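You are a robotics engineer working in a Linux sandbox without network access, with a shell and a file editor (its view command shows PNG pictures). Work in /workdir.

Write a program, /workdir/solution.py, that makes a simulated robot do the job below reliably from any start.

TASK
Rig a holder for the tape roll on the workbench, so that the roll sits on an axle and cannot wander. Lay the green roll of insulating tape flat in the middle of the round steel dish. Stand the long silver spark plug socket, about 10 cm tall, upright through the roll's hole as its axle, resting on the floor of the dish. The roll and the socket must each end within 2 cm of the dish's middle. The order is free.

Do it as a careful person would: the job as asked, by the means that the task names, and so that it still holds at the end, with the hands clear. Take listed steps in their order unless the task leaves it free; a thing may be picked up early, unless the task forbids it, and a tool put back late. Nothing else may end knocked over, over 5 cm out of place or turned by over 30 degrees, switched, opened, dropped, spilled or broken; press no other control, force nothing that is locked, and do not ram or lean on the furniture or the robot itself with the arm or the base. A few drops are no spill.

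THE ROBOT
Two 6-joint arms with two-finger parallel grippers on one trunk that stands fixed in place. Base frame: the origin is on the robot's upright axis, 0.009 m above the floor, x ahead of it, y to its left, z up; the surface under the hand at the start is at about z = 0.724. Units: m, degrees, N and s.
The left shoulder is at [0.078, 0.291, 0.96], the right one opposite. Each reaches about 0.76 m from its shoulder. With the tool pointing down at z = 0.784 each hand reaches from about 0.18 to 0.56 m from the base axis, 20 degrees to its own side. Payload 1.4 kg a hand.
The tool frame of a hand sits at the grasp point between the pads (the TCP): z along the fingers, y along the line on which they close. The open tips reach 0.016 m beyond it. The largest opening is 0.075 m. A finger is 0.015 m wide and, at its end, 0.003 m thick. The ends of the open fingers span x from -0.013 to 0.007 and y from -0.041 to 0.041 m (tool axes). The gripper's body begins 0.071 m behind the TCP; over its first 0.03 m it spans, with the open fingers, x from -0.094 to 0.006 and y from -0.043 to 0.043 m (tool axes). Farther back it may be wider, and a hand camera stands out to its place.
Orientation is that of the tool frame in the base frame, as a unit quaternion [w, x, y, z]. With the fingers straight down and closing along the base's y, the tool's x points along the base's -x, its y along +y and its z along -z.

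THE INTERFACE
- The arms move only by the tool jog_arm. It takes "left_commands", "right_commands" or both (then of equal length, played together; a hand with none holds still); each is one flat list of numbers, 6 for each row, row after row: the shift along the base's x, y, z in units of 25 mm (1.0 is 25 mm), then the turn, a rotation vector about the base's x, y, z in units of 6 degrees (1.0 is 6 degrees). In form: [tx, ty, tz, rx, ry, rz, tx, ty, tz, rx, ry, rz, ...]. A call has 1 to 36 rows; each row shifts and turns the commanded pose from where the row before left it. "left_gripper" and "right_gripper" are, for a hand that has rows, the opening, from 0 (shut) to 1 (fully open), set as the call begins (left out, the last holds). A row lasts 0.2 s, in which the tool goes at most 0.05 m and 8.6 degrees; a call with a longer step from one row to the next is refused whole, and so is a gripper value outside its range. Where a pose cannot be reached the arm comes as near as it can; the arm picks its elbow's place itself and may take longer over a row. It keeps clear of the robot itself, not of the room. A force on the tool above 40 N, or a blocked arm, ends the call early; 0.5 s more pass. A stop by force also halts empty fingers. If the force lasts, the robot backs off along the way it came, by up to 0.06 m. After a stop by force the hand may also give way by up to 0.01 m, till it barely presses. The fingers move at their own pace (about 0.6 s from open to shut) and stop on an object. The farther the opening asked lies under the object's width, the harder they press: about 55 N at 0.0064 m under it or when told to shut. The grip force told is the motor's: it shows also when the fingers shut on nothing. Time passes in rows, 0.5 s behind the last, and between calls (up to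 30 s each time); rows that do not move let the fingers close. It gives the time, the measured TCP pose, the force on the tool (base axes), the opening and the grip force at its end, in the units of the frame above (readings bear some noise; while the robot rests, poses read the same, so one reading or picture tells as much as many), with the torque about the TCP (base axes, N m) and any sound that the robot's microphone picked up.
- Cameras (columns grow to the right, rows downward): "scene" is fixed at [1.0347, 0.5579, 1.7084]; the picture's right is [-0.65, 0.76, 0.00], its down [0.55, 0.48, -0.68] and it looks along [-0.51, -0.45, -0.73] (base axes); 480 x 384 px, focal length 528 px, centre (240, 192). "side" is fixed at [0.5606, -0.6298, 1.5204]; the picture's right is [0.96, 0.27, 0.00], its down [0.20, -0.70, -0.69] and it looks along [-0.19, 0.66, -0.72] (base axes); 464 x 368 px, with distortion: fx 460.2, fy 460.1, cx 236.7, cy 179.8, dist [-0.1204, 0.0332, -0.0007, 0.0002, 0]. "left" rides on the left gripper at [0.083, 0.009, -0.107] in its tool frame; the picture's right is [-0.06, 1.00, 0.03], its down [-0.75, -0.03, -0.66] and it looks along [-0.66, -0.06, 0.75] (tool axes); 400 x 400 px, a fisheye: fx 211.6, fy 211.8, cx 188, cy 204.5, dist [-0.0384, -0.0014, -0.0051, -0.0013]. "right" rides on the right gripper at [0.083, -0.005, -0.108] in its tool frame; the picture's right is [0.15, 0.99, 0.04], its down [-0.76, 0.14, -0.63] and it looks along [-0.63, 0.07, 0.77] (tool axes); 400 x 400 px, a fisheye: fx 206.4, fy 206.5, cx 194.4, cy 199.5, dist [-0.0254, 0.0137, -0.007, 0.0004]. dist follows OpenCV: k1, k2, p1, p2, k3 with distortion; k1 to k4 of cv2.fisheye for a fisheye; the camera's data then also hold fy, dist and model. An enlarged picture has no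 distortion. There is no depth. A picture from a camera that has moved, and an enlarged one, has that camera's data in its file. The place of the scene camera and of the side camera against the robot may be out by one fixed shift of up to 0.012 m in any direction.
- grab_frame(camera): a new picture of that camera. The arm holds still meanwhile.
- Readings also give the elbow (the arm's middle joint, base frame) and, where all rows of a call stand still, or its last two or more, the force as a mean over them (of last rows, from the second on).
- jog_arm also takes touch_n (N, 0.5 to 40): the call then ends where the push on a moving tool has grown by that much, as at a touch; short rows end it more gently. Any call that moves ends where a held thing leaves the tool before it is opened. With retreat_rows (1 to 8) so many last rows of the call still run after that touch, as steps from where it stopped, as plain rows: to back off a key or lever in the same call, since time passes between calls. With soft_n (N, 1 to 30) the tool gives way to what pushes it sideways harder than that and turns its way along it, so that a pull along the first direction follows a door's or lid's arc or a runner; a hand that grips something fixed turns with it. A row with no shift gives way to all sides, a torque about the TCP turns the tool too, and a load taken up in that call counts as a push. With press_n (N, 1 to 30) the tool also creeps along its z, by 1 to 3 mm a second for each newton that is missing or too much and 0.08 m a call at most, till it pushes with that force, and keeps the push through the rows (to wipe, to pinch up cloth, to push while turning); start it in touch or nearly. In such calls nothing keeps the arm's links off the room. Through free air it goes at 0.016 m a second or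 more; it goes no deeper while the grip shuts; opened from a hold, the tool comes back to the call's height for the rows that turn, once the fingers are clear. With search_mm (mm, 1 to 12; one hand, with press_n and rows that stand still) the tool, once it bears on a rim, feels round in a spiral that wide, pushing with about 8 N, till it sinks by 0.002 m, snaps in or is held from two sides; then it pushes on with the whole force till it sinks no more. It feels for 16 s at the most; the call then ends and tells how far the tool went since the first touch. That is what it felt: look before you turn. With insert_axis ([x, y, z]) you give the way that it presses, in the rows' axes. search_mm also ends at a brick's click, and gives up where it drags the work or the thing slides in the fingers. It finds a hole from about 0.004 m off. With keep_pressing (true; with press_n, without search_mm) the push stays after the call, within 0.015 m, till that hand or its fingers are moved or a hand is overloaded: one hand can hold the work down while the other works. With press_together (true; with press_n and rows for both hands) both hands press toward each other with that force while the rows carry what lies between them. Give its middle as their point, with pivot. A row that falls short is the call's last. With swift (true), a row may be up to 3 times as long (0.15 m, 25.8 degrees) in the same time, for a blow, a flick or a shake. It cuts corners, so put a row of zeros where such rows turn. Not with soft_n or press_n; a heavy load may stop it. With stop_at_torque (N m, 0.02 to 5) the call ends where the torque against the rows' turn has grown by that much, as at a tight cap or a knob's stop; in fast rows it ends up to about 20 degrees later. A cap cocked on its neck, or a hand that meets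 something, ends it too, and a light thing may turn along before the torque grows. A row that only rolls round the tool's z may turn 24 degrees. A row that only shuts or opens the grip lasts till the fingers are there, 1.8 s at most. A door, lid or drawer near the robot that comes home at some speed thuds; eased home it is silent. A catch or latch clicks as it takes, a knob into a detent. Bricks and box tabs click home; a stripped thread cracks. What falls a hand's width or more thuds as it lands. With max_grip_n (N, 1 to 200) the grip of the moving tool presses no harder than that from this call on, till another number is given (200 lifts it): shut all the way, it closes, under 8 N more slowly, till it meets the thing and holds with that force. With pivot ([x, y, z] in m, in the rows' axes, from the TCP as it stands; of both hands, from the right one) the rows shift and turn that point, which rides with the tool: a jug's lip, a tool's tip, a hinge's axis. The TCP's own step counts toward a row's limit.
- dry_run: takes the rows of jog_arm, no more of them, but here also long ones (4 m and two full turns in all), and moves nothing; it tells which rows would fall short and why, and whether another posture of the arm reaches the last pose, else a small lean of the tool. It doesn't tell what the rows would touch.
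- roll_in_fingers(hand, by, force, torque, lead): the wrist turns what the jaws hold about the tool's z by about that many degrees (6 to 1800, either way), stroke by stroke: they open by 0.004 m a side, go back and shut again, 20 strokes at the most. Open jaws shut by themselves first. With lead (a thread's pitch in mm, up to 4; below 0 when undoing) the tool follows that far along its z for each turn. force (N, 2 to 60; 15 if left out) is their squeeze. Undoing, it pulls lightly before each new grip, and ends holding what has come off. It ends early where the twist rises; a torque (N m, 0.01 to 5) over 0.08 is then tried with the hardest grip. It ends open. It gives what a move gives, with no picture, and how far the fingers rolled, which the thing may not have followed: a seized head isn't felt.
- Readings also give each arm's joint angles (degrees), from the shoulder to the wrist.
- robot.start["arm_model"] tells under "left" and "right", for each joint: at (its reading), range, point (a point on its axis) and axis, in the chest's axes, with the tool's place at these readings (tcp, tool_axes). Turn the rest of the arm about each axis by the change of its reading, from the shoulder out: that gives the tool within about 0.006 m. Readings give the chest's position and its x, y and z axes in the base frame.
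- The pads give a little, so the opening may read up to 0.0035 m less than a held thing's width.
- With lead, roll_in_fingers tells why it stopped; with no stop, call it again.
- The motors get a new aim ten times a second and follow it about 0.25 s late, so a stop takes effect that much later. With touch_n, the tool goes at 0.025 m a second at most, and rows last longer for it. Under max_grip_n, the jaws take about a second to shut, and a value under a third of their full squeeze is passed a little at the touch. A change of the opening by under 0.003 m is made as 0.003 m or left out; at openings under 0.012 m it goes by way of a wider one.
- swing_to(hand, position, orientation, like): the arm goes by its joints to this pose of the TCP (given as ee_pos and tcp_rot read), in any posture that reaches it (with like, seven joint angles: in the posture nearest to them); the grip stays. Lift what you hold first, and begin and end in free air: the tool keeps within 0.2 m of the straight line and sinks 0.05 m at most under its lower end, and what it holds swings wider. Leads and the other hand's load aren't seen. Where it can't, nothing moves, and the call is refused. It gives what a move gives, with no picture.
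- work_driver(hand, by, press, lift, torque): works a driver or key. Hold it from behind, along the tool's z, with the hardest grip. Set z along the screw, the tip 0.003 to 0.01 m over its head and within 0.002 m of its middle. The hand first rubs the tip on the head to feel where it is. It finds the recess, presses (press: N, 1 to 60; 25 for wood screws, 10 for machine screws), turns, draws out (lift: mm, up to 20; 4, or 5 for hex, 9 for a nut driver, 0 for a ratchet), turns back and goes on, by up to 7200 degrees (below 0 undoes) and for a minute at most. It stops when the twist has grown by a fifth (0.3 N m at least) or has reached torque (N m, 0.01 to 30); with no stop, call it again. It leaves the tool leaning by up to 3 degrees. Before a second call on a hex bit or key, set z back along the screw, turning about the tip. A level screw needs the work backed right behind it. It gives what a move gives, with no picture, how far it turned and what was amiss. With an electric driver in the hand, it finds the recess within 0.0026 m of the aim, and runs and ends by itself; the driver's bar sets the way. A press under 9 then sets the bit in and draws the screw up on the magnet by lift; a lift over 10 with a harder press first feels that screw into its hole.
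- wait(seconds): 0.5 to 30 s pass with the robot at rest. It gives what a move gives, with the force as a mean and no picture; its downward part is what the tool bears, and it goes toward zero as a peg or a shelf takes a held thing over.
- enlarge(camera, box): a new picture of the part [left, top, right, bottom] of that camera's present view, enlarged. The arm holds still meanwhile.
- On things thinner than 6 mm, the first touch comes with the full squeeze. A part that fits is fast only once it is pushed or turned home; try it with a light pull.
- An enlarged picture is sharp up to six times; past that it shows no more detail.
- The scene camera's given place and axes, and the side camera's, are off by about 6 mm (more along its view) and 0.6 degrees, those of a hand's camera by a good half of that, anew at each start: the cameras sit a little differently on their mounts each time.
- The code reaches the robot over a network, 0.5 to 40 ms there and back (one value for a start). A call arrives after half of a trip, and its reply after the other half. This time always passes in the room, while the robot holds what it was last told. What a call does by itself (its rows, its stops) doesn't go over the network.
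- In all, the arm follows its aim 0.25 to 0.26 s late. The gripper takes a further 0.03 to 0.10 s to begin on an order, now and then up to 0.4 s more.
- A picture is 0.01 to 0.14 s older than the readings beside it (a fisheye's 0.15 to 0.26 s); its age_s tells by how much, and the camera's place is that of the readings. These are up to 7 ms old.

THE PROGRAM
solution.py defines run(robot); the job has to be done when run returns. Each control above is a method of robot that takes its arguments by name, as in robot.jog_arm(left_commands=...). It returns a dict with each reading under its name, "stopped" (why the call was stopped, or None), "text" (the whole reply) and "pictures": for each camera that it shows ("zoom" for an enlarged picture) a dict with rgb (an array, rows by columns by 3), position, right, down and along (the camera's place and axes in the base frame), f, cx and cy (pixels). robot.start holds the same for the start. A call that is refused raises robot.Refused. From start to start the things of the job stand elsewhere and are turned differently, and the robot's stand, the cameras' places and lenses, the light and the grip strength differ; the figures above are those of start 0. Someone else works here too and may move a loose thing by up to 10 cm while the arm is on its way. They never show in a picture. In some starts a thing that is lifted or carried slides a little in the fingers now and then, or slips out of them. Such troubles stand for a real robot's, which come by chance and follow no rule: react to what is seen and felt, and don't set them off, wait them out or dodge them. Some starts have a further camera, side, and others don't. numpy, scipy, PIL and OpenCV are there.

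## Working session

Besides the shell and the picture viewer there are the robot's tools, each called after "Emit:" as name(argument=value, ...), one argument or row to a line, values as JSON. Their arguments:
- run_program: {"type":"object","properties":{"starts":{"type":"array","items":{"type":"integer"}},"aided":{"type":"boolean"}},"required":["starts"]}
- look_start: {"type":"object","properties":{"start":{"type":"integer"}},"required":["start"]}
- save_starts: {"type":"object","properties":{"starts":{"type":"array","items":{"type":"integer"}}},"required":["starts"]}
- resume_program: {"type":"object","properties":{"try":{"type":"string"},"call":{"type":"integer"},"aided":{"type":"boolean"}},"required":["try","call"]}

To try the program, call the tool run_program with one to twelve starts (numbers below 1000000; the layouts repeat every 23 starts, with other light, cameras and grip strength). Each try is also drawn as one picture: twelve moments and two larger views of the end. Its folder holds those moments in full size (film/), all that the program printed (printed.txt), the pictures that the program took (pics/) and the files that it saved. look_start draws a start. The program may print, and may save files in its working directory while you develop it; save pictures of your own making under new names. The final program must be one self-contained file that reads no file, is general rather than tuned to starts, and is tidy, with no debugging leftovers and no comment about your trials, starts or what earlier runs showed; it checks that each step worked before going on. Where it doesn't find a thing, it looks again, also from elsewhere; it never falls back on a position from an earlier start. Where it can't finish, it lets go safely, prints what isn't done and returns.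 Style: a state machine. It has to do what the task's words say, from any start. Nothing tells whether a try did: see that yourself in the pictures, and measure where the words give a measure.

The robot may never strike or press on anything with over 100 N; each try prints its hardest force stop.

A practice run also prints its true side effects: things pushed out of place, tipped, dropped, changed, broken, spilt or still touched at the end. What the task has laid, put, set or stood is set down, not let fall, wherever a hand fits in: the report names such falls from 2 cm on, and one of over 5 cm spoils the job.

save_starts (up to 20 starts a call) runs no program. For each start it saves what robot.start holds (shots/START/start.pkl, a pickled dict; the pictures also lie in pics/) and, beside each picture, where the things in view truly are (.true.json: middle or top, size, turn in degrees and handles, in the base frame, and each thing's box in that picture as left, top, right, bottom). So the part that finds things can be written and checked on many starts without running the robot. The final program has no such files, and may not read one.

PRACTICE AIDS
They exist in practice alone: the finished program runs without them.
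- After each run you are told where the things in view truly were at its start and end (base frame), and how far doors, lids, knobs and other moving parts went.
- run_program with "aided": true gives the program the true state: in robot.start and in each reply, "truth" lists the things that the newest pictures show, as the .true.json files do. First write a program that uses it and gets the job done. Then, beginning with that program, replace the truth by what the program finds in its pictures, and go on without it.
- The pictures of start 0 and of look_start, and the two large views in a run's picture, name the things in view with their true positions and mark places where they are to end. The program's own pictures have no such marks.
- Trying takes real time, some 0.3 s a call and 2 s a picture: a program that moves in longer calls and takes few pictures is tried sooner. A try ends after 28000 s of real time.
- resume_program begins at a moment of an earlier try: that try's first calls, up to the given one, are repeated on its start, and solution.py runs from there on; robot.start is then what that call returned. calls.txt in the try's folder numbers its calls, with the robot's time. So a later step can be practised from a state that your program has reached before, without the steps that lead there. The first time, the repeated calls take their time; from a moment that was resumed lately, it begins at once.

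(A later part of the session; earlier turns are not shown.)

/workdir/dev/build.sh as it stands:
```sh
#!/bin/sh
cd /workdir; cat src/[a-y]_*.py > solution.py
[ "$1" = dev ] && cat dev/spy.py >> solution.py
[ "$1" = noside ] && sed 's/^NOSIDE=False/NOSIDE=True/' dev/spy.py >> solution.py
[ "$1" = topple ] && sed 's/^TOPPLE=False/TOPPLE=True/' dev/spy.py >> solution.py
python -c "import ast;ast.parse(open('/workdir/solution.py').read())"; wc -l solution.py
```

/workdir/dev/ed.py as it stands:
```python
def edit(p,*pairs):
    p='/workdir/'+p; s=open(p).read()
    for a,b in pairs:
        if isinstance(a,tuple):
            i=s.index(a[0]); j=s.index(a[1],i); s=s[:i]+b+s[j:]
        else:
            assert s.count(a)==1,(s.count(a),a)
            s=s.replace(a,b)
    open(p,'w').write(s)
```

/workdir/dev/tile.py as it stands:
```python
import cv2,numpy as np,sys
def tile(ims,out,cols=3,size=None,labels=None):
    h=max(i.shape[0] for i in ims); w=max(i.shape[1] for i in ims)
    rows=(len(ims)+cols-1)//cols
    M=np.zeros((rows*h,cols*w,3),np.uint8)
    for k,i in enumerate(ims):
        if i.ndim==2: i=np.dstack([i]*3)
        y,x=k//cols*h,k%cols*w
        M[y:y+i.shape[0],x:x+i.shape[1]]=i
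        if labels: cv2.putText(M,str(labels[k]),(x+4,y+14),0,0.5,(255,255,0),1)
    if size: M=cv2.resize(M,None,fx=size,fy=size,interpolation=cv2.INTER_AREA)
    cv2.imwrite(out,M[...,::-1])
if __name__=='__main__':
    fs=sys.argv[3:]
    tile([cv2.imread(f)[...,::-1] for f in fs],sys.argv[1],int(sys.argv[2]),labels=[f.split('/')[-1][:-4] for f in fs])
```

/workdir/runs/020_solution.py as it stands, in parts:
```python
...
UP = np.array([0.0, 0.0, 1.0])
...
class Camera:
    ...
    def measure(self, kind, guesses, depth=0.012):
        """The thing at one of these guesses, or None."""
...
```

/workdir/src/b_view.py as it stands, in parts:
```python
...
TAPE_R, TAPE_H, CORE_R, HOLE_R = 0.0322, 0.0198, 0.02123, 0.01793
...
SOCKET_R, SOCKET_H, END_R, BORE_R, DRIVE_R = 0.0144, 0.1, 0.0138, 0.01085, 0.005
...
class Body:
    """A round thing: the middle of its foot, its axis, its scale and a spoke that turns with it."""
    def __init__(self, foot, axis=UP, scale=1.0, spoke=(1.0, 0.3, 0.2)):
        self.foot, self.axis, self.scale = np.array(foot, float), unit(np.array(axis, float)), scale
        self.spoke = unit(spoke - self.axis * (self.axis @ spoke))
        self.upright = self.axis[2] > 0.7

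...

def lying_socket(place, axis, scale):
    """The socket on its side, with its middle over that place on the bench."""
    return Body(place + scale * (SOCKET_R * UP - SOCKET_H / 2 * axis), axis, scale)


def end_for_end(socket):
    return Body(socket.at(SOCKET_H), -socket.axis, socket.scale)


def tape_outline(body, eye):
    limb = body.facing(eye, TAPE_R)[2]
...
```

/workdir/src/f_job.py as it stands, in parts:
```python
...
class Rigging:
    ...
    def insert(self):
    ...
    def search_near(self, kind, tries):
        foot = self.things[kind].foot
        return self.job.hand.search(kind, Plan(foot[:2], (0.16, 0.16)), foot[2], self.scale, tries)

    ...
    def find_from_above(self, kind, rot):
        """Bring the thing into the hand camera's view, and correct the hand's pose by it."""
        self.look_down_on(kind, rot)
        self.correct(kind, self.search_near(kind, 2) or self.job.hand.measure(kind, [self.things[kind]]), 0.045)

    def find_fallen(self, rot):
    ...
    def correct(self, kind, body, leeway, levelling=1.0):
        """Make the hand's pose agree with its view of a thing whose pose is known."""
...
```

```bash
cd /workdir && python - <<'E'
import sys; sys.path.insert(0,'dev')
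from ed import edit
edit('src/f_job.py',("""        self.correct(kind, self.search_near(kind, 2) or self.job.hand.measure(kind, [self.things[kind]]), 0.045)
""","""        seen = filter(None, [self.search_near(kind, 2), self.job.hand.measure(kind, [self.things[kind]])])
        self.correct(kind, max(seen, key=lambda body: body.match, default=None), 0.045)
"""))
E
sh dev/build.sh dev; cat dev/spy.py; cat dev/lg.sh
```

```text
1414 solution.py


# ======== development wrapper
import pickle, time, traceback
_run=run
NOSIDE=False
TOPPLE=False
def instrument(pr,T):
    np.set_printoptions(precision=4,suppress=True,linewidth=220)
    mm=lambda v:(np.asarray(v)*1000).round(1)
    def wrap(cls,name,after=None,before=None):
        f=getattr(cls,name)
        def g(*a,**k):
            if before: before(*a,**k)
            r=f(*a,**k)
            if after: after(r,*a,**k)
            return r
        setattr(cls,name,g)
    tr=lambda:' '.join(f"{n[0]}{T[n]['centre']}t{T[n].get('tilt')}" for n in('insulating tape','steel parts dish','spark plug socket') if n in T)
    for st in State:
        if st is not State.END: wrap(Rigging,st.name.lower(),before=lambda s,st=st:pr('==',st.name,tr()))
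    wrap(Rigging,'survey',lambda r,s:pr(' things',{k.name:(b.foot.round(3),b.axis.round(2)) if b.axis[2]<.999 else b.foot.round(3) for k,b in s.things.items()},s.scale))
    wrap(Rigging,'decide',lambda r,s:s.job and r is State.PICK and pr(' job',round(s.job.cost,2),s.job.kind.name,s.job.hand.name,s.job.aside and (s.job.aside.foot.round(3),s.job.aside.axis.round(2))))
    wrap(Hand,'move',lambda r,s,p,R,*a,**k:pr('      mv',s.name[0],p.round(3),'lean %.0f'%np.degrees(np.arccos(-R[2,2])),mm(s.pos-p),np.degrees(turn_between(R,s.rot)).round(1),s.reading[s.name+'_contact_force'],s.opening))
    wrap(Hand,'lower',lambda r,s,*a,**k:pr('  lower gap',mm(r),tr()))
    wrap(Hand,'grip',lambda r,s,*a,**k:pr('  grip',s.opening))
    wrap(Rigging,'correct',lambda r,s,k,*a,**kw:pr('  correct',k.name,'offset',mm(s.job.hand.offset),'skew',np.degrees(turn_between(np.eye(3),s.job.hand.skew)).round(1)))
    wrap(Rigging,'measure_socket_and_roll',lambda r,s:pr('  held',mm(s.held.foot),s.held.axis.round(3),'foot-hole',mm(s.held.carried(s.job.hand.pos,s.job.hand.rot).foot-s.things[TAPE].at(TAPE_H)),'tape-dish',mm(s.things[TAPE].foot-s.things[DISH].foot),tr()))
    def topple(r,s,*a,**k):
        if TOPPLE and 0.02<s.opening<0.035 and not T.get('toppled'):
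            T['toppled']=1; rng=np.random.default_rng(int(s.pos[0]*1e4))
            for _ in range(99):
                way=compass(36)[rng.integers(36)]; R=turn(np.cross(UP,way)*np.radians(24)); p=s.pos+(R@UP-UP)*0.078+0.006*UP
                if way[0]>-0.6+1.0*(s.pos[0]<0.4) and s.inverse(p[None],(R@s.rot)[None])[1][0]>0 and s.hang(R@s.rot)<0.06: break
            pr('TOPPLE',way); s.move(p,R@s.rot,0.03); s.grip(1.0); raise Trouble('toppled on purpose')
    wrap(Hand,'grip',topple)
    G=Camera.measure.__globals__; of=G['fit']
    def f2(view,o,g,*a,**k):
        b=of(view,o,g,*a,**k); pr('    fit',o.__name__[:6],'%.2f'%b.match,b.matches.round(2)[:11],'at',b.foot.round(3),'moved',mm(b.foot-g.foot).round(0),np.degrees(b.axis[:2]).round(1)); FITS.append((view,o,g,b)); return b
    G['fit']=f2
FITS=[]
def run(robot):
    T={}; rec=[]; F=open('log.txt','w')
    def pr(*a): print(f'{len(rec):3d}',*a,file=F); F.flush()
    def upd(r):
        for t in r.get('truth',[]): T[t['name']]=t
    upd(robot.start)
    class Spy:
        start=dict(robot.start,**({} if robot.start['clock']<1 else dict(pictures={c:robot.grab_frame(camera=c)['pictures'][c] for c in('scene','side','left','right')}))); Refused=robot.Refused
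        if NOSIDE: start['pictures']={k:v for k,v in start['pictures'].items() if k!='side'}
        def __getattr__(s,n):
            f=getattr(robot,n)
            def g(**k):
                r=f(**k); upd(r); rec.append((n,k,r if n in('grab_frame','enlarge') else {a:b for a,b in r.items() if a!='pictures'}))
                odd=[x for x in r if x not in robot.start and x!='truth' and 'mean' not in x and 'allow' not in x]
                if r.get('stopped') or (odd and n=='jog_arm'): pr('  !!',r.get('stopped'),{x:r[x] for x in odd})
                return r
            return g
    instrument(pr,T)
    import builtins
    globals()['print']=lambda *a,**k:(builtins.print(*a,**k),None if k else pr('PRINT',*a))
    try: _run(Spy())
    finally:
        for n,k,r in rec:
            for p in r.get('pictures',{}).values(): p['rgb']=cv2.imencode('.png',p['rgb'])[1]
        pickle.dump((Spy.start,rec),open('rec.pkl','wb'))
#!/bin/sh
# compact log: run folder, optional from and to call numbers
awk -v a=${2:-0} -v b=${3:-9999} '$1>=a && $1<=b' /workdir/runs/$1/log.txt | grep -v "allow\| fit " | awk '/ mv /{last=$0; next} {if(last && ($0 ~ /lower gap|PRINT/)) print last; last=""; print}' | grep -v "== DECIDE\|== WITHDRAW" | cut -c1-200
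```

Emit:
run_program(
  starts=[4,6,7,8,11,18,19,20,21,22],
  aided=true,
)

```text
start 4: the program ran to its end; ended at 140 s after 269 calls; force stops 0; side effects: insulating tape was dropped, not set down; insulating tape doesn't lie flat; insulating tape was let fall 11 cm into its place; picture: runs/021_start4/film.png
truly, at the start (base frame, m): insulating tape middle [0.536, -0.149, 0.813], turned 122.0 degrees; steel parts dish middle [0.456, 0.184, 0.825], turned -171.0 degrees; spark plug socket middle [0.517, -0.036, 0.854], turned 37.0 degrees; ratchet middle [0.581, -0.536, 0.82], turned -95.0 degrees; socket middle [0.705, -0.407, 0.818], turned -134.0 degrees; extension bar middle [0.704, -0.561, 0.813], turned -82.0 degrees
truly, at the end (base frame, m): insulating tape middle [0.448, 0.079, 0.836], turned 176.0 degrees; steel parts dish middle [0.455, 0.184, 0.825], turned -171.0 degrees; spark plug socket middle [0.517, -0.036, 0.854], turned 37.0 degrees; ratchet middle [0.581, -0.536, 0.82], turned -95.0 degrees
LAY: stopped in row 11 (right hand): the held thing left the tool; the commanded pose is now the measured one
Not found: tape roll
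Not done: the roll is not laid in the middle of the dish; the socket is not stood through it there

start 6: the program ran to its end; ended at 104 s after 117 calls; force stops 0; side effects: none; picture: runs/021_start6/film.png
truly, at the start (base frame, m): insulating tape middle [0.46, -0.049, 0.812], turned 61.0 degrees; steel parts dish middle [0.661, -0.013, 0.824], turned -80.0 degrees; spark plug socket middle [0.431, 0.038, 0.853], turned 148.0 degrees; ratchet middle [0.569, -0.532, 0.82], turned -108.0 degrees; socket middle [0.673, -0.455, 0.817], turned -129.0 degrees; plastic tub middle [0.769, -0.251, 0.849], turned -53.0 degrees; extension bar middle [0.683, -0.581, 0.812], turned -113.0 degrees
truly, at the end (base frame, m): insulating tape middle [0.661, -0.011, 0.827], turned 39.0 degrees; steel parts dish middle [0.661, -0.013, 0.824], turned -80.0 degrees; spark plug socket middle [0.664, -0.011, 0.868], turned 143.0 degrees; ratchet middle [0.569, -0.532, 0.82], turned -108.0 degrees; socket middle [0.673, -0.455, 0.817], turned -129.0 degrees
truly, parts that move: jack stand release lever turns from 0 (shut) to 48 (open) degrees: -0 at the start, -0 to -0 on the way, -0 at the end; jack stand post slides from 0 (shut) to 140 (open) mm: 27.6 at the start, 27.6 to 27.6 on the way, 27.6 at the end
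Done: the roll lies in the middle of the dish and the socket stands through it.

start 7: the program ran to its end; ended at 101 s after 111 calls; force stops 0; side effects: none; picture: runs/021_start7/film.png
truly, at the start (base frame, m): insulating tape middle [0.426, -0.753, 0.794], turned 139.0 degrees; steel parts dish middle [0.634, -0.35, 0.806], turned 138.0 degrees; spark plug socket middle [0.335, -0.578, 0.834], turned 117.0 degrees
truly, at the end (base frame, m): insulating tape middle [0.637, -0.349, 0.808], turned -171.0 degrees; steel parts dish middle [0.634, -0.35, 0.806], turned 138.0 degrees; spark plug socket middle [0.637, -0.352, 0.849], turned 174.0 degrees
truly, parts that move: jack stand release lever turns from 0 (shut) to 48 (open) degrees: -0 at the start, -0 to -0 on the way, -0 at the end
Done: the roll lies in the middle of the dish and the socket stands through it.

start 8: the program ran to its end; ended at 88 s after 107 calls; force stops 0; side effects: none; picture: runs/021_start8/film.png
truly, at the start (base frame, m): insulating tape middle [0.503, 0.251, 0.802], turned -163.0 degrees; steel parts dish middle [0.519, 0.466, 0.814], turned 100.0 degrees; spark plug socket middle [0.402, 0.373, 0.842], turned 38.0 degrees; new spark plug middle [0.528, -0.343, 0.805], turned -36.0 degrees; spark plug carton middle [0.533, -0.336, 0.802], turned -126.0 degrees; wire brush middle [0.493, -0.412, 0.811], turned -86.0 degrees; ratchet middle [0.468, -0.086, 0.809], turned -98.0 degrees; new air filter middle [0.588, -0.432, 0.802], turned -96.0 degrees; extension bar middle [0.573, -0.136, 0.801], turned -76.0 degrees; funnel middle [0.691, -0.254, 0.86], turned -116.0 degrees; socket middle [0.557, -0.013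, 0.806], turned -50.0 degrees; spare jack stand release lever middle [0.726, -0.451, 0.976], turned to -0.0 degrees (shut 0.0, open 48.0); spare jack stand middle [0.767, -0.469, 0.921], turned -82.0 degrees; spare jack stand post middle [0.765, -0.469, 1.004], slid to -0.0 (shut 0.0, open 0.139)
truly, at the end (base frame, m): insulating tape middle [0.52, 0.47, 0.816], turned -143.0 degrees; steel parts dish middle [0.519, 0.466, 0.814], turned 100.0 degrees; spark plug socket middle [0.521, 0.469, 0.857], turned 46.0 degrees; wire brush middle [0.493, -0.412, 0.811], turned -86.0 degrees; new spark plug middle [0.528, -0.343, 0.805], turned -36.0 degrees; spark plug carton middle [0.533, -0.336, 0.802], turned -126.0 degrees; new air filter middle [0.588, -0.432, 0.802], turned -96.0 degrees
truly, parts that move: spare jack stand release lever turns from 0 (shut) to 48 (open) degrees: -0 at the start, -0 to -0 on the way, -0 at the end; spare jack stand post slides from 0 (shut) to 139 (open) mm: -0 at the start, -0 to -0 on the way, -0 at the end
Done: the roll lies in the middle of the dish and the socket stands through it.

start 11: the program ran to its end; ended at 145 s after 172 calls; force stops 0; side effects: none; picture: runs/021_start11/film.png
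truly, at the start (base frame, m): insulating tape middle [0.283, 0.191, 0.719], turned -9.0 degrees; steel parts dish middle [0.528, 0.531, 0.729], turned -175.0 degrees; spark plug socket middle [0.254, 0.347, 0.755], turned -11.0 degrees; ratchet middle [0.369, -0.061, 0.726], turned -116.0 degrees; socket middle [0.485, 0.035, 0.723], turned -150.0 degrees; extension bar middle [0.5, -0.098, 0.718], turned -85.0 degrees; new spark plug middle [0.472, -0.273, 0.721], turned -5.0 degrees; spark plug carton middle [0.473, -0.265, 0.718], turned -95.0 degrees; funnel middle [0.601, -0.155, 0.765], turned -112.0 degrees
truly, at the end (base frame, m): insulating tape middle [0.53, 0.532, 0.732], turned 149.0 degrees; steel parts dish middle [0.528, 0.531, 0.729], turned -175.0 degrees; spark plug socket middle [0.528, 0.529, 0.768], turned 26.0 degrees; wire brush middle [0.38, -0.367, 0.728], turned -67.0 degrees; sponge middle [0.51, -0.705, 0.914]; new air filter middle [0.502, -0.38, 0.719], turned -121.0 degrees; spare jack stand release lever middle [0.614, -0.378, 0.874], turned to -0.0 degrees (shut 0.0, open 48.0); new spark plug middle [0.472, -0.273, 0.721], turned -5.0 degrees; spark plug carton middle [0.473, -0.265, 0.718], turned -95.0 degrees; spare jack stand post middle [0.648, -0.397, 0.9], slid to -0.0 (shut 0.0, open 0.125); spare jack stand middle [0.649, -0.396, 0.825], turned -85.0 degrees
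truly, parts that move: spare jack stand release lever turns from 0 (shut) to 48 (open) degrees: -0 at the start, -0 to -0 on the way, -0 at the end; spare jack stand post slides from 0 (shut) to 125 (open) mm: -0 at the start, -0 to -0 on the way, -0 at the end; jack stand release lever turns from 0 (shut) to 48 (open) degrees: -0 at the start, -0 to -0 on the way, -0 at the end; jack stand post slides from 0 (shut) to 125 (open) mm: 24.5 at the start, 24.5 to 24.5 on the way, 24.5 at the end
PICK: the tape roll is not where it was
Done: the roll lies in the middle of the dish and the socket stands through it.

start 18: the program ran to its end; ended at 222 s after 232 calls; force stops 0; side effects: none; picture: runs/021_start18/film.png
truly, at the start (base frame, m): insulating tape middle [0.656, -0.102, 0.74], turned -167.0 degrees; steel parts dish middle [0.695, 0.172, 0.752], turned 93.0 degrees; spark plug socket middle [0.467, 0.03, 0.777], turned 85.0 degrees; extension bar middle [0.346, -0.448, 0.741], turned -127.0 degrees; funnel middle [0.318, -0.631, 0.793], turned -152.0 degrees; ratchet middle [0.308, -0.355, 0.746], turned -130.0 degrees; socket middle [0.43, -0.362, 0.745], turned -111.0 degrees; lid middle [0.492, -0.72, 0.938], turned -88.0 degrees; new spark plug middle [0.192, -0.582, 0.743], turned -69.0 degrees; spark plug carton middle [0.2, -0.579, 0.739], turned -159.0 degrees; spare jack stand release lever middle [0.248, -0.746, 0.899], turned to -0.0 degrees (shut 0.0, open 48.0); motor oil bottle middle [0.492, -0.72, 0.838], turned -88.0 degrees; spare jack stand post middle [0.261, -0.783, 0.925], slid to -0.0 (shut 0.0, open 0.127); spare jack stand middle [0.262, -0.784, 0.849], turned -127.0 degrees; new air filter middle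 [0.165, -0.673, 0.741], turned -150.0 degrees; wire brush middle [0.107, -0.56, 0.752], turned -152.0 degrees
truly, at the end (base frame, m): insulating tape middle [0.698, 0.173, 0.754], turned -51.0 degrees; steel parts dish middle [0.695, 0.172, 0.752], turned 93.0 degrees; spark plug socket middle [0.701, 0.173, 0.791], turned 109.0 degrees; extension bar middle [0.346, -0.448, 0.741], turned -127.0 degrees; ratchet middle [0.308, -0.355, 0.746], turned -130.0 degrees; funnel middle [0.318, -0.631, 0.793], turned -152.0 degrees; new spark plug middle [0.192, -0.582, 0.743], turned -69.0 degrees; spark plug carton middle [0.2, -0.579, 0.739], turned -159.0 degrees; spare jack stand release lever middle [0.248, -0.746, 0.899], turned to -0.0 degrees (shut 0.0, open 48.0); socket middle [0.43, -0.362, 0.745], turned -111.0 degrees; spare jack stand post middle [0.261, -0.783, 0.925], slid to -0.0 (shut 0.0, open 0.127); wire brush middle [0.107, -0.56, 0.752], turned -152.0 degrees; lid middle [0.492, -0.72, 0.938], turned -88.0 degrees; new air filter middle [0.165, -0.673, 0.741], turned -150.0 degrees; spare jack stand middle [0.262, -0.784, 0.849], turned -127.0 degrees; motor oil bottle middle [0.492, -0.72, 0.838], turned -88.0 degrees
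truly, parts that move: spare jack stand release lever turns from 0 (shut) to 48 (open) degrees: -0 at the start, -0 to -0 on the way, -0 at the end; spare jack stand post slides from 0 (shut) to 127 (open) mm: -0 at the start, -0 to -0 on the way, -0 at the end; jack stand post slides from 0 (shut) to 127 (open) mm: 25 at the start, 25 to 25 on the way, 25 at the end
PICK: the tape roll is not where it was
PICK: stopped in row 6 (left hand): the held thing left the tool; the commanded pose is now the measured one
Done: the roll lies in the middle of the dish and the socket stands through it.

start 19: the program ran to its end; ended at 175 s after 190 calls; force stops 0; side effects: none; picture: runs/021_start19/film.png
truly, at the start (base frame, m): insulating tape middle [0.736, -0.28, 0.797], turned 141.0 degrees; steel parts dish middle [0.598, 0.136, 0.809], turned 88.0 degrees; spark plug socket middle [0.533, -0.179, 0.837], turned -91.0 degrees
truly, at the end (base frame, m): insulating tape middle [0.599, 0.136, 0.812], turned 154.0 degrees; steel parts dish middle [0.598, 0.136, 0.809], turned 88.0 degrees; spark plug socket middle [0.602, 0.136, 0.851], turned -81.0 degrees
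PICK: the tape roll is not where it was
Done: the roll lies in the middle of the dish and the socket stands through it.

start 20: the program ran to its end; ended at 104 s after 113 calls; force stops 0; side effects: none; picture: runs/021_start20/film.png
truly, at the start (base frame, m): insulating tape middle [0.359, -0.02, 0.755], turned 152.0 degrees; steel parts dish middle [0.672, -0.014, 0.766], turned 72.0 degrees; spark plug socket middle [0.483, 0.084, 0.792], turned 78.0 degrees; socket middle [0.41, -0.319, 0.759], turned -173.0 degrees; ratchet middle [0.265, -0.306, 0.761], turned -147.0 degrees; extension bar middle [0.318, -0.407, 0.754], turned -128.0 degrees
truly, at the end (base frame, m): insulating tape middle [0.674, -0.013, 0.768], turned 121.0 degrees; steel parts dish middle [0.672, -0.014, 0.766], turned 72.0 degrees; spark plug socket middle [0.674, -0.015, 0.806], turned 92.0 degrees; funnel middle [0.279, -0.626, 0.804], turned -94.0 degrees; new spark plug middle [0.182, -0.499, 0.758], turned -55.0 degrees; spare jack stand release lever middle [0.211, -0.719, 0.916], turned to -0.0 degrees (shut 0.0, open 48.0); extension bar middle [0.318, -0.407, 0.754], turned -128.0 degrees; spark plug carton middle [0.189, -0.495, 0.754], turned -145.0 degrees; lid middle [0.404, -0.719, 0.956], turned -130.0 degrees; spare jack stand post middle [0.225, -0.756, 0.942], slid to -0.0 (shut 0.0, open 0.129); ratchet middle [0.265, -0.306, 0.761], turned -147.0 degrees; motor oil bottle middle [0.404, -0.719, 0.854], turned -130.0 degrees; spare jack stand middle [0.226, -0.757, 0.865], turned -127.0 degrees; socket middle [0.41, -0.319, 0.759], turned -173.0 degrees; wire brush middle [0.059, -0.524, 0.765], turned -124.0 degrees; new air filter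 middle [0.105, -0.648, 0.755], turned 180.0 degrees
truly, parts that move: jack stand post slides from 0 (shut) to 129 (open) mm: 25.4 at the start, 25.4 to 25.4 on the way, 25.4 at the end; spare jack stand release lever turns from 0 (shut) to 48 (open) degrees: -0 at the start, -0 to -0 on the way, -0 at the end; spare jack stand post slides from 0 (shut) to 129 (open) mm: -0 at the start, -0 to -0 on the way, -0 at the end; jack stand release lever turns from 0 (shut) to 48 (open) degrees: -0 at the start, -0 to -0 on the way, -0 at the end
Done: the roll lies in the middle of the dish and the socket stands through it.

start 21: the program ran to its end; ended at 111 s after 125 calls; force stops 0; side effects: none; picture: runs/021_start21/film.png
truly, at the start (base frame, m): insulating tape middle [0.288, 0.221, 0.788], turned -162.0 degrees; steel parts dish middle [0.525, 0.578, 0.799], turned 51.0 degrees; spark plug socket middle [0.291, 0.312, 0.827], turned 83.0 degrees; wire brush middle [0.477, -0.401, 0.797], turned -81.0 degrees; new spark plug middle [0.602, -0.277, 0.791], turned 5.0 degrees; spark plug carton middle [0.601, -0.268, 0.787], turned -85.0 degrees; new air filter middle [0.623, -0.391, 0.788], turned 70.0 degrees; extension bar middle [0.581, -0.16, 0.787], turned -132.0 degrees; funnel middle [0.735, -0.265, 0.842], turned -31.0 degrees; ratchet middle [0.549, -0.009, 0.794], turned -36.0 degrees; spare jack stand release lever middle [0.756, -0.386, 0.957], turned to -0.0 degrees (shut 0.0, open 48.0); socket middle [0.571, 0.038, 0.792], turned -26.0 degrees; spare jack stand middle [0.797, -0.399, 0.904], turned -77.0 degrees; spare jack stand post middle [0.795, -0.4, 0.985], slid to -0.0 (shut 0.0, open 0.135)
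truly, at the end (base frame, m): insulating tape middle [0.526, 0.582, 0.802], turned -119.0 degrees; steel parts dish middle [0.525, 0.578, 0.799], turned 51.0 degrees; spark plug socket middle [0.525, 0.581, 0.842], turned 162.0 degrees; wire brush middle [0.477, -0.401, 0.797], turned -81.0 degrees; new air filter middle [0.623, -0.391, 0.788], turned 70.0 degrees; new spark plug middle [0.602, -0.277, 0.791], turned 5.0 degrees; spark plug carton middle [0.601, -0.268, 0.787], turned -85.0 degrees
truly, parts that move: spare jack stand release lever turns from 0 (shut) to 48 (open) degrees: -0 at the start, -0 to -0 on the way, -0 at the end; spare jack stand post slides from 0 (shut) to 135 (open) mm: -0 at the start, -0 to -0 on the way, -0 at the end; jack stand post slides from 0 (shut) to 135 (open) mm: 26.7 at the start, 26.7 to 26.7 on the way, 26.7 at the end; jack stand release lever turns from 0 (shut) to 48 (open) degrees: -0 at the start, -0 to -0 on the way, -0 at the end
PICK: the tape roll is not where it was
Done: the roll lies in the middle of the dish and the socket stands through it.

start 22: the program ran to its end; ended at 116 s after 150 calls; force stops 0; side effects: none; picture: runs/021_start22/film.png
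truly, at the start (base frame, m): insulating tape middle [0.411, -0.159, 0.732], turned 154.0 degrees; steel parts dish middle [0.621, 0.133, 0.743], turned -145.0 degrees; spark plug socket middle [0.525, -0.018, 0.769], turned -73.0 degrees; socket middle [0.349, -0.402, 0.736], turned -130.0 degrees; ratchet middle [0.251, -0.381, 0.739], turned -103.0 degrees
truly, at the end (base frame, m): insulating tape middle [0.624, 0.129, 0.745], turned -140.0 degrees; steel parts dish middle [0.621, 0.133, 0.743], turned -145.0 degrees; spark plug socket middle [0.627, 0.128, 0.782], turned -56.0 degrees; extension bar middle [0.279, -0.525, 0.732], turned 174.0 degrees; ratchet middle [0.251, -0.381, 0.739], turned -103.0 degrees; socket middle [0.349, -0.402, 0.736], turned -130.0 degrees; funnel middle [0.225, -0.687, 0.779], turned -147.0 degrees; new spark plug middle [0.083, -0.545, 0.735], turned -107.0 degrees; spark plug carton middle [0.09, -0.547, 0.732], turned 163.0 degrees; spare jack stand release lever middle [0.127, -0.78, 0.891], turned to -0.0 degrees (shut 0.0, open 48.0); motor oil bottle middle [0.33, -0.799, 0.83], turned -95.0 degrees; new air filter middle [0.059, -0.672, 0.748], turned -146.0 degrees; spare jack stand post middle [0.137, -0.818, 0.917], slid to -0.0 (shut 0.0, open 0.127); wire brush middle [0.017, -0.593, 0.743], turned -136.0 degrees; spare jack stand middle [0.138, -0.819, 0.841], turned -132.0 degrees
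truly, parts that move: spare jack stand release lever turns from 0 (shut) to 48 (open) degrees: -0 at the start, -0 to -0 on the way, -0 at the end; spare jack stand post slides from 0 (shut) to 127 (open) mm: -0 at the start, -0 to -0 on the way, -0 at the end
PICK: the tape roll is not where it was
Done: the roll lies in the middle of the dish and the socket stands through it.
```

View /workdir/runs/021_start4/film.png

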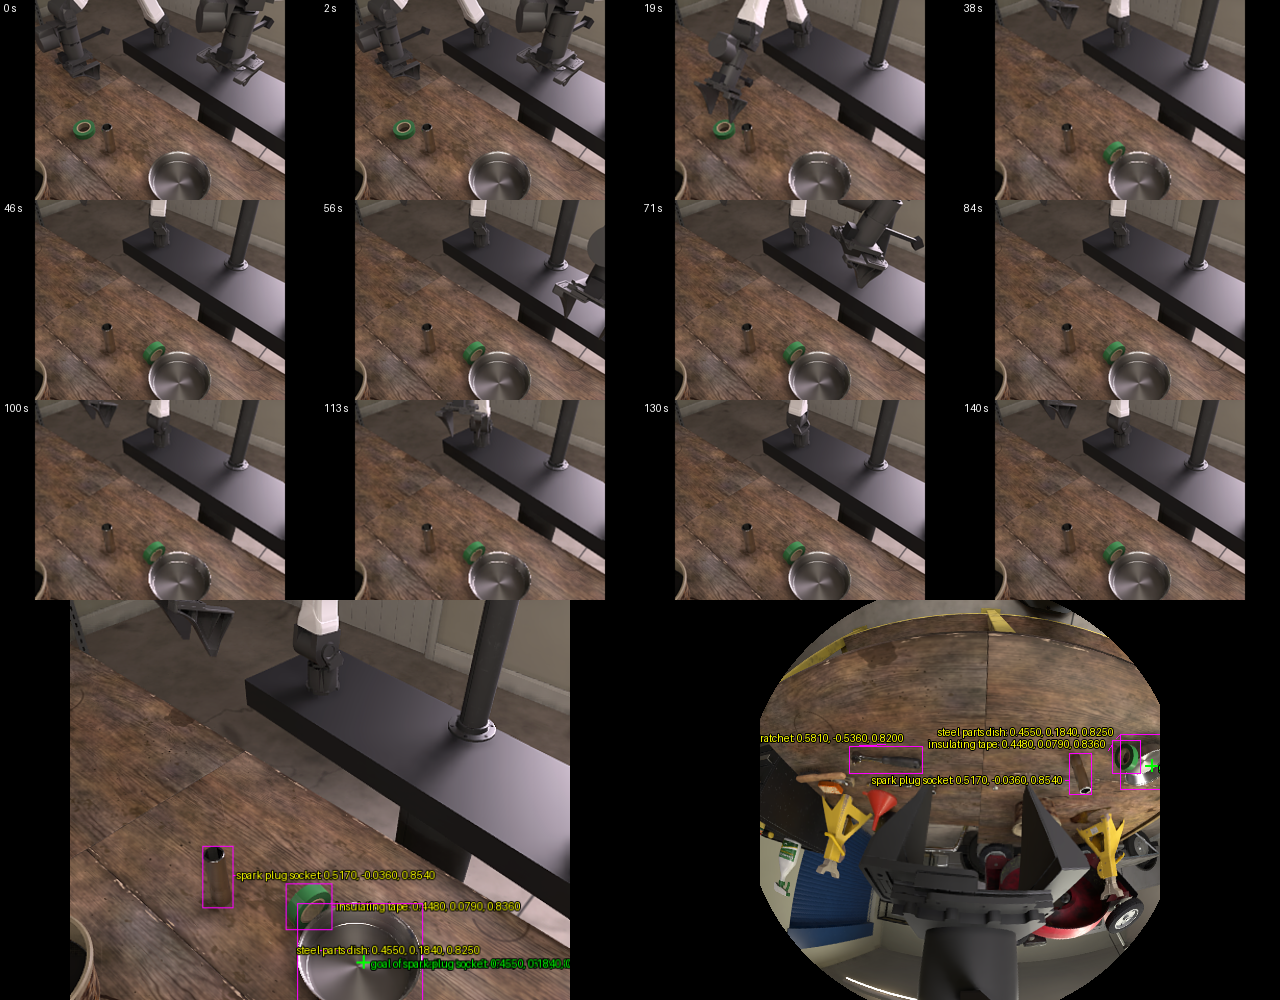

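```bash
cd /workdir && dev/lg.sh 021_start4 0 70; ls runs/021_start4 runs/021_start4/film
```

```text
  0 == SURVEY i[0.536, -0.149, 0.813]t0 s[0.456, 0.184, 0.825]t0 s[0.517, -0.036, 0.854]t0
  9  things {'tape roll': array([ 0.544, -0.144,  0.803]), 'dish': array([0.467, 0.19 , 0.803]), 'socket': array([ 0.526, -0.03 ,  0.803])} 1.0198819168574658
 10  job 0.17 tape roll right None
 10 == PICK i[0.536, -0.149, 0.813]t0 s[0.456, 0.184, 0.825]t0 s[0.517, -0.036, 0.854]t0
 17   correct tape roll offset [-7.9 -2.1  4.1] skew [-1.3  1.5  0.9]
 23   correct tape roll offset [-7.9 -1.2  4.6] skew [-1.2  1.5  0.7]
 30       mv r [ 0.539 -0.145  0.817] lean 50 [-0.1  0.6  0.2] [ 0.1 -0.2 -0. ] [-0.5, -1.0, 2.6] 0.0749
 30   lower gap -0.8 i[0.536, -0.149, 0.813]t0 s[0.456, 0.184, 0.825]t0 s[0.517, -0.036, 0.854]t0
 31   grip 0.063
 32 == LAY i[0.535, -0.148, 0.954]t0 s[0.456, 0.184, 0.825]t0 s[0.517, -0.036, 0.854]t0
 33   !! stopped in row 11 (right hand): the held thing left the tool; the commanded pose is now the measured one {'stopped in row 11 (right hand)': 'the held thing left the tool; the commanded pose i
 33 PRINT LAY: stopped in row 11 (right hand): the held thing left the tool; the commanded pose is now the measured one
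 34   grip 0.0749
 35 == SURVEY i[0.448, 0.079, 0.836]t90 s[0.455, 0.184, 0.825]t0 s[0.517, -0.036, 0.854]t0
runs/021_start4:
calls.txt
film
film.png
log.txt
pics
printed.txt
rec.pkl
solution.py

runs/021_start4/film:
00_0s.png
01_2s.png
02_19s.png
03_38s.png
04_46s.png
05_56s.png
06_71s.png
07_84s.png
08_100s.png
09_113s.png
10_130s.png
11_140s.png
```

```bash
cd /workdir && for f in runs/0*/log.txt; do awk -v f=$f '/== (PICK|LAY|INSERT|SET_ASIDE)/{st=$0} / job /{job=$4} /PRINT.*(left the tool|not in the fingers)/{want=1; msg=$0} want && /== SURVEY/{split(f,a,"/"); print a[2], job, substr(msg,1,42), "|", substr($0,14,110); want=0}' $f; done | cut -c1-200; ls runs | wc -l
```

```text
012_start11 socket  83 PRINT PICK: the left arm stopped short |  i[0.533, 0.534, 0.732]t0 s[0.528, 0.531, 0.729]t0 s[0.286, 0.237, 0.721]t90
012_start6 socket 102 PRINT PICK: the right arm stopped shor |  i[0.662, -0.011, 0.827]t0 s[0.661, -0.013, 0.824]t0 s[0.422, 0.03, 0.853]t0
012_start7 tape  28 PRINT PICK: the right arm stopped shor |  i[0.427, -0.736, 0.794]t0 s[0.634, -0.35, 0.806]t0 s[0.335, -0.578, 0.834]t0
012_start7 socket 109 PRINT PICK: the right arm stopped shor |  i[0.638, -0.349, 0.808]t0 s[0.634, -0.35, 0.806]t0 s[0.327, -0.571, 0.834]t0
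014_start13 tape  31 PRINT PICK: stopped in row 7 (left han |  i[0.497, 0.109, 0.708]t0 s[0.684, 0.127, 0.719]t0 s[0.559, 0.041, 0.743]t0
014_start15 socket 152 PRINT PICK: stopped in row 5 (left han |  i[0.445, 0.197, 0.706]t0 s[0.516, 0.591, 0.717]t0 s[0.357, 0.343, 0.742]t0
015_start18 tape  73 PRINT PICK: stopped in row 6 (left han |  i[0.613, 0.017, 0.74]t0 s[0.695, 0.172, 0.752]t0 s[0.467, 0.03, 0.777]t0
015_start18 tape  99 PRINT PICK: stopped in row 6 (left han |  i[0.613, 0.027, 0.74]t0 s[0.695, 0.172, 0.752]t0 s[0.467, 0.03, 0.777]t0
015_start18 tape 124 PRINT PICK: stopped in row 7 (left han |  i[0.616, 0.027, 0.74]t0 s[0.695, 0.172, 0.752]t0 s[0.467, 0.03, 0.777]t0
015_start18 tape 149 PRINT PICK: stopped in row 7 (left han |  i[0.611, 0.033, 0.74]t0 s[0.695, 0.172, 0.752]t0 s[0.467, 0.03, 0.777]t0
015_start18 tape 174 PRINT PICK: stopped in row 6 (left han |  i[0.611, 0.037, 0.74]t0 s[0.695, 0.172, 0.752]t0 s[0.467, 0.03, 0.777]t0
015_start9 socket 113 PRINT PICK: stopped in row 5 (left han |  i[0.69, 0.069, 0.802]t0 s[0.686, 0.07, 0.8]t0 s[0.501, 0.107, 0.791]t90
015_start9 socket 142 PRINT SET_ASIDE: stopped in row 4 (lef |  i[0.69, 0.069, 0.802]t0 s[0.686, 0.07, 0.8]t0 s[0.324, -0.11, 0.791]t90
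018_start9 tape  32 PRINT LAY: stopped in row 10 (left han |  i[0.514, -0.01, 0.788]t180 s[0.686, 0.07, 0.8]t0 s[0.475, 0.048, 0.828]t0
020_start18 socket 147 PRINT PICK: stopped in row 4 (left han |  i[0.697, 0.175, 0.754]t0 s[0.695, 0.172, 0.752]t0 s[0.454, 0.036, 0.777]t0
020_start18 socket 229 PRINT PICK: stopped in row 4 (left han |  i[0.69, 0.176, 0.754]t0 s[0.695, 0.172, 0.752]t0 s[0.686, 0.176, 0.791]t0
020_start18 socket 355 PRINT PICK: stopped in row 5 (left han |  i[0.668, 0.184, 0.754]t0 s[0.694, 0.172, 0.752]t0 s[0.669, 0.18, 0.791]t0
020_start18 socket 493 PRINT PICK: stopped in row 4 (left han |  i[0.674, 0.174, 0.754]t0 s[0.693, 0.173, 0.752]t0 s[0.673, 0.175, 0.791]t0
020_start18 socket 712 PRINT PICK: stopped in row 4 (left han |  i[0.676, 0.174, 0.754]t0 s[0.693, 0.173, 0.752]t0 s[0.673, 0.177, 0.791]t0
020_start18 socket 808 PRINT PICK: stopped in row 6 (left han |  i[0.673, 0.175, 0.754]t0 s[0.693, 0.173, 0.752]t0 s[0.67, 0.177, 0.791]t0
020_start18 socket 923 PRINT PICK: stopped in row 4 (left han |  i[0.674, 0.178, 0.754]t0 s[0.692, 0.173, 0.752]t0 s[0.671, 0.18, 0.791]t0
020_start18 socket 949 PRINT PICK: stopped in row 5 (left han |  i[0.665, 0.179, 0.754]t0 s[0.692, 0.173, 0.752]t0 s[0.657, 0.152, 0.779]t79
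021_start18 tape 132 PRINT PICK: stopped in row 6 (left han |  i[0.619, 0.009, 0.74]t0 s[0.695, 0.172, 0.752]t0 s[0.467, 0.03, 0.777]t0
021_start4 tape  33 PRINT LAY: stopped in row 11 (right ha |  i[0.448, 0.079, 0.836]t90 s[0.455, 0.184, 0.825]t0 s[0.517, -0.036, 0.854]t0
61
```

```bash
cd /workdir && cat dev/ld.py dev/pic.py; sed -n 30,60p runs/021_start4/calls.txt | cut -c1-160
```

```text
"""load a run: views with the corrections and beliefs that the log tells"""
import sys; sys.path.insert(0,'/workdir/dev')
from lib import *
import pickle,re
from numpy import array
def load(run):
    st,rec=pickle.load(open(f'/workdir/runs/{run}/rec.pkl','rb'))
    class R: start=st
    H={n:Hand(R,n) for n in('left','right')}
    ev=[];hand=None
    for l in open(f'/workdir/runs/{run}/log.txt'):
        w=l.split()
        if len(w)<2 or not w[0].isdigit(): continue
        if w[1]=='job': hand='left' if ' left ' in l else 'right'
        if w[1]=='things': m=re.match(r'.*?things (\{.*\}) (\S+)',l); ev.append((int(w[0]),'t',eval(m[1]),eval(m[2])))
        if w[1]=='correct': m=re.findall(r'\[(.*?)\]',l); ev.append((int(w[0]),'c',hand,*[np.array(x.split(),float) for x in m[:2]]))
    out={};things={};scale=None;cal=set();T={}
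    for i,(n,k,r) in enumerate(rec,1):
        while ev and ev[0][0]<i:
            e=ev.pop(0)
            if e[1]=='t': scale=e[3]; things={a:Body(*b,scale) if isinstance(b,tuple) else Body(b,UP,scale) for a,b in e[2].items()}
            else: H[e[2]].offset=e[3]/1000; H[e[2]].skew=turn(np.radians(e[4])); cal.add(e[2])
        for t in r.get('truth',[]): T[t['name']]=t
        if n in('jog_arm','wait'):
            for h in H.values(): h.reading=r
        if n in('grab_frame','enlarge'):
            p=list(r['pictures'].values())[0]; p['rgb']=cv2.imdecode(p['rgb'],1); c=k['camera']
            out[i]=dict(what=n,cam=c,view=H[c].placed(p) if c in H else View(p),things=things,scale=scale,cal=c in cal,truth=dict(T),pose=(H[c].pos,H[c].rot) if c in H else None)
    return out
"""python dev/pic.py out cols run:call run:call ..."""
import pickle,sys,cv2,numpy as np
sys.path.insert(0,'/workdir/dev')
from tile import tile
ims=[];C={}
for a in sys.argv[3:]:
    r,c=a.split(':')
    if r not in C: C[r]=pickle.load(open(f'/workdir/runs/{r}/rec.pkl','rb'))[1]
    c=int(c)
    while 'pictures' not in C[r][c-1][2]: c-=1
    for p in C[r][c-1][2]['pictures'].values(): ims.append(cv2.imdecode(p['rgb'],1)); break
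tile(ims,sys.argv[1],int(sys.argv[2]),labels=sys.argv[3:])
30 24.2 s jog_arm
31 26.7 s jog_arm
32 28.9 s jog_arm
33 31.6 s jog_arm
34 33.7 s jog_arm
35 37.6 s jog_arm
36 37.7 s enlarge
37 37.8 s enlarge
38 38.1 s enlarge
39 38.3 s grab_frame
40 38.4 s enlarge
41 38.6 s enlarge
42 38.8 s grab_frame
43 38.9 s enlarge
44 39.2 s enlarge
45 39.4 s enlarge
46 39.6 s grab_frame
47 39.8 s enlarge
48 40.0 s enlarge
49 40.2 s enlarge
50 40.5 s grab_frame
51 40.6 s enlarge
52 40.9 s enlarge
53 41.1 s enlarge
54 41.3 s enlarge
55 43.9 s jog_arm
56 43.9 s enlarge
57 44.2 s enlarge
58 45.4 s wait
59 45.4 s enlarge
60 45.7 s grab_frame
```

```bash
cd /workdir && cp -r src dev/src_bak1 && python - <<'E'
import sys; sys.path.insert(0,'dev')
from ed import edit
edit('src/b_view.py',
("self.upright = self.axis[2] > 0.7","self.upright = self.axis[2] > 0.93"),
(('def lying_socket(','def end_for_end'),'''def lying_socket(place, axis, scale):
    """The socket on its side, with its middle over that place on the bench."""
    return Body(place + scale * (SOCKET_R * UP - SOCKET_H / 2 * axis), axis, scale)


def tipped_tape(middle, axis, scale):
    return Body(middle - scale * TAPE_H / 2 * axis, axis, scale)


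'''))
E
cat dev/ed.py; grep -n "def end_for_end" -B12 -A3 src/b_view.py; cat dev/lib.py | head -20
```

```text
def edit(p,*pairs):
    p='/workdir/'+p; s=open(p).read()
    for a,b in pairs:
        if isinstance(a,tuple):
            i=s.index(a[0]); j=s.index(a[1],i); s=s[:i]+b+s[j:]
        else:
            assert s.count(a)==1,(s.count(a),a)
            s=s.replace(a,b)
    open(p,'w').write(s)
119-                for out in turned(self.axis, np.arange(sides) * 2 * np.pi / sides, self.spoke)]
120-
121-
122-def lying_socket(place, axis, scale):
123-    """The socket on its side, with its middle over that place on the bench."""
124-    return Body(place + scale * (SOCKET_R * UP - SOCKET_H / 2 * axis), axis, scale)
125-
126-
127-def tipped_tape(middle, axis, scale):
128-    return Body(middle - scale * TAPE_H / 2 * axis, axis, scale)
129-
130-
131:def end_for_end(socket):
132-    return Body(socket.at(SOCKET_H), -socket.axis, socket.scale)
133-
134-
import glob
from common import *
from tile import tile
for _f in sorted(glob.glob('/workdir/src/[a-y]_*.py')): exec(compile(open(_f).read(),_f,'exec'))
np.set_printoptions(linewidth=200,suppress=True,precision=4)
def draw(v,outline,b,im=None,col=(255,0,255),k=1):
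    if im is None: im=cv2.resize(v.rgb.astype(np.uint8),None,fx=k,fy=k,interpolation=cv2.INTER_CUBIC)
    for p,_,_ in outline(b,v.eye):
        for u in (v.project(p)+.5)*k-.5:
            if np.abs(u).max()<5000: cv2.circle(im,(int(round(u[0])),int(round(u[1]))),0,col,-1)
    return im
def tscale(T):
    T={t['name']:t for t in T.values()}
    d=T['steel parts dish']['size']; return (d[0]+d[1]+T['spark plug socket']['size'][2])/(0.1562+0.1522+0.1)
def tbody(t,s): return Body(t['centre'][:2]+[t['foot_top_z'][0]],UP,s)
NT,ND,NS='insulating tape','steel parts dish','spark plug socket'
def calibrate(items,make,x0,sig,iters=4,minmatch=.5):
    """items: (view, extra, guess, shift, tilt); make(x,extra)->outline"""
    x=np.array(x0,float); sig=np.ones(len(x))*sig
    for it in range(iters):
```

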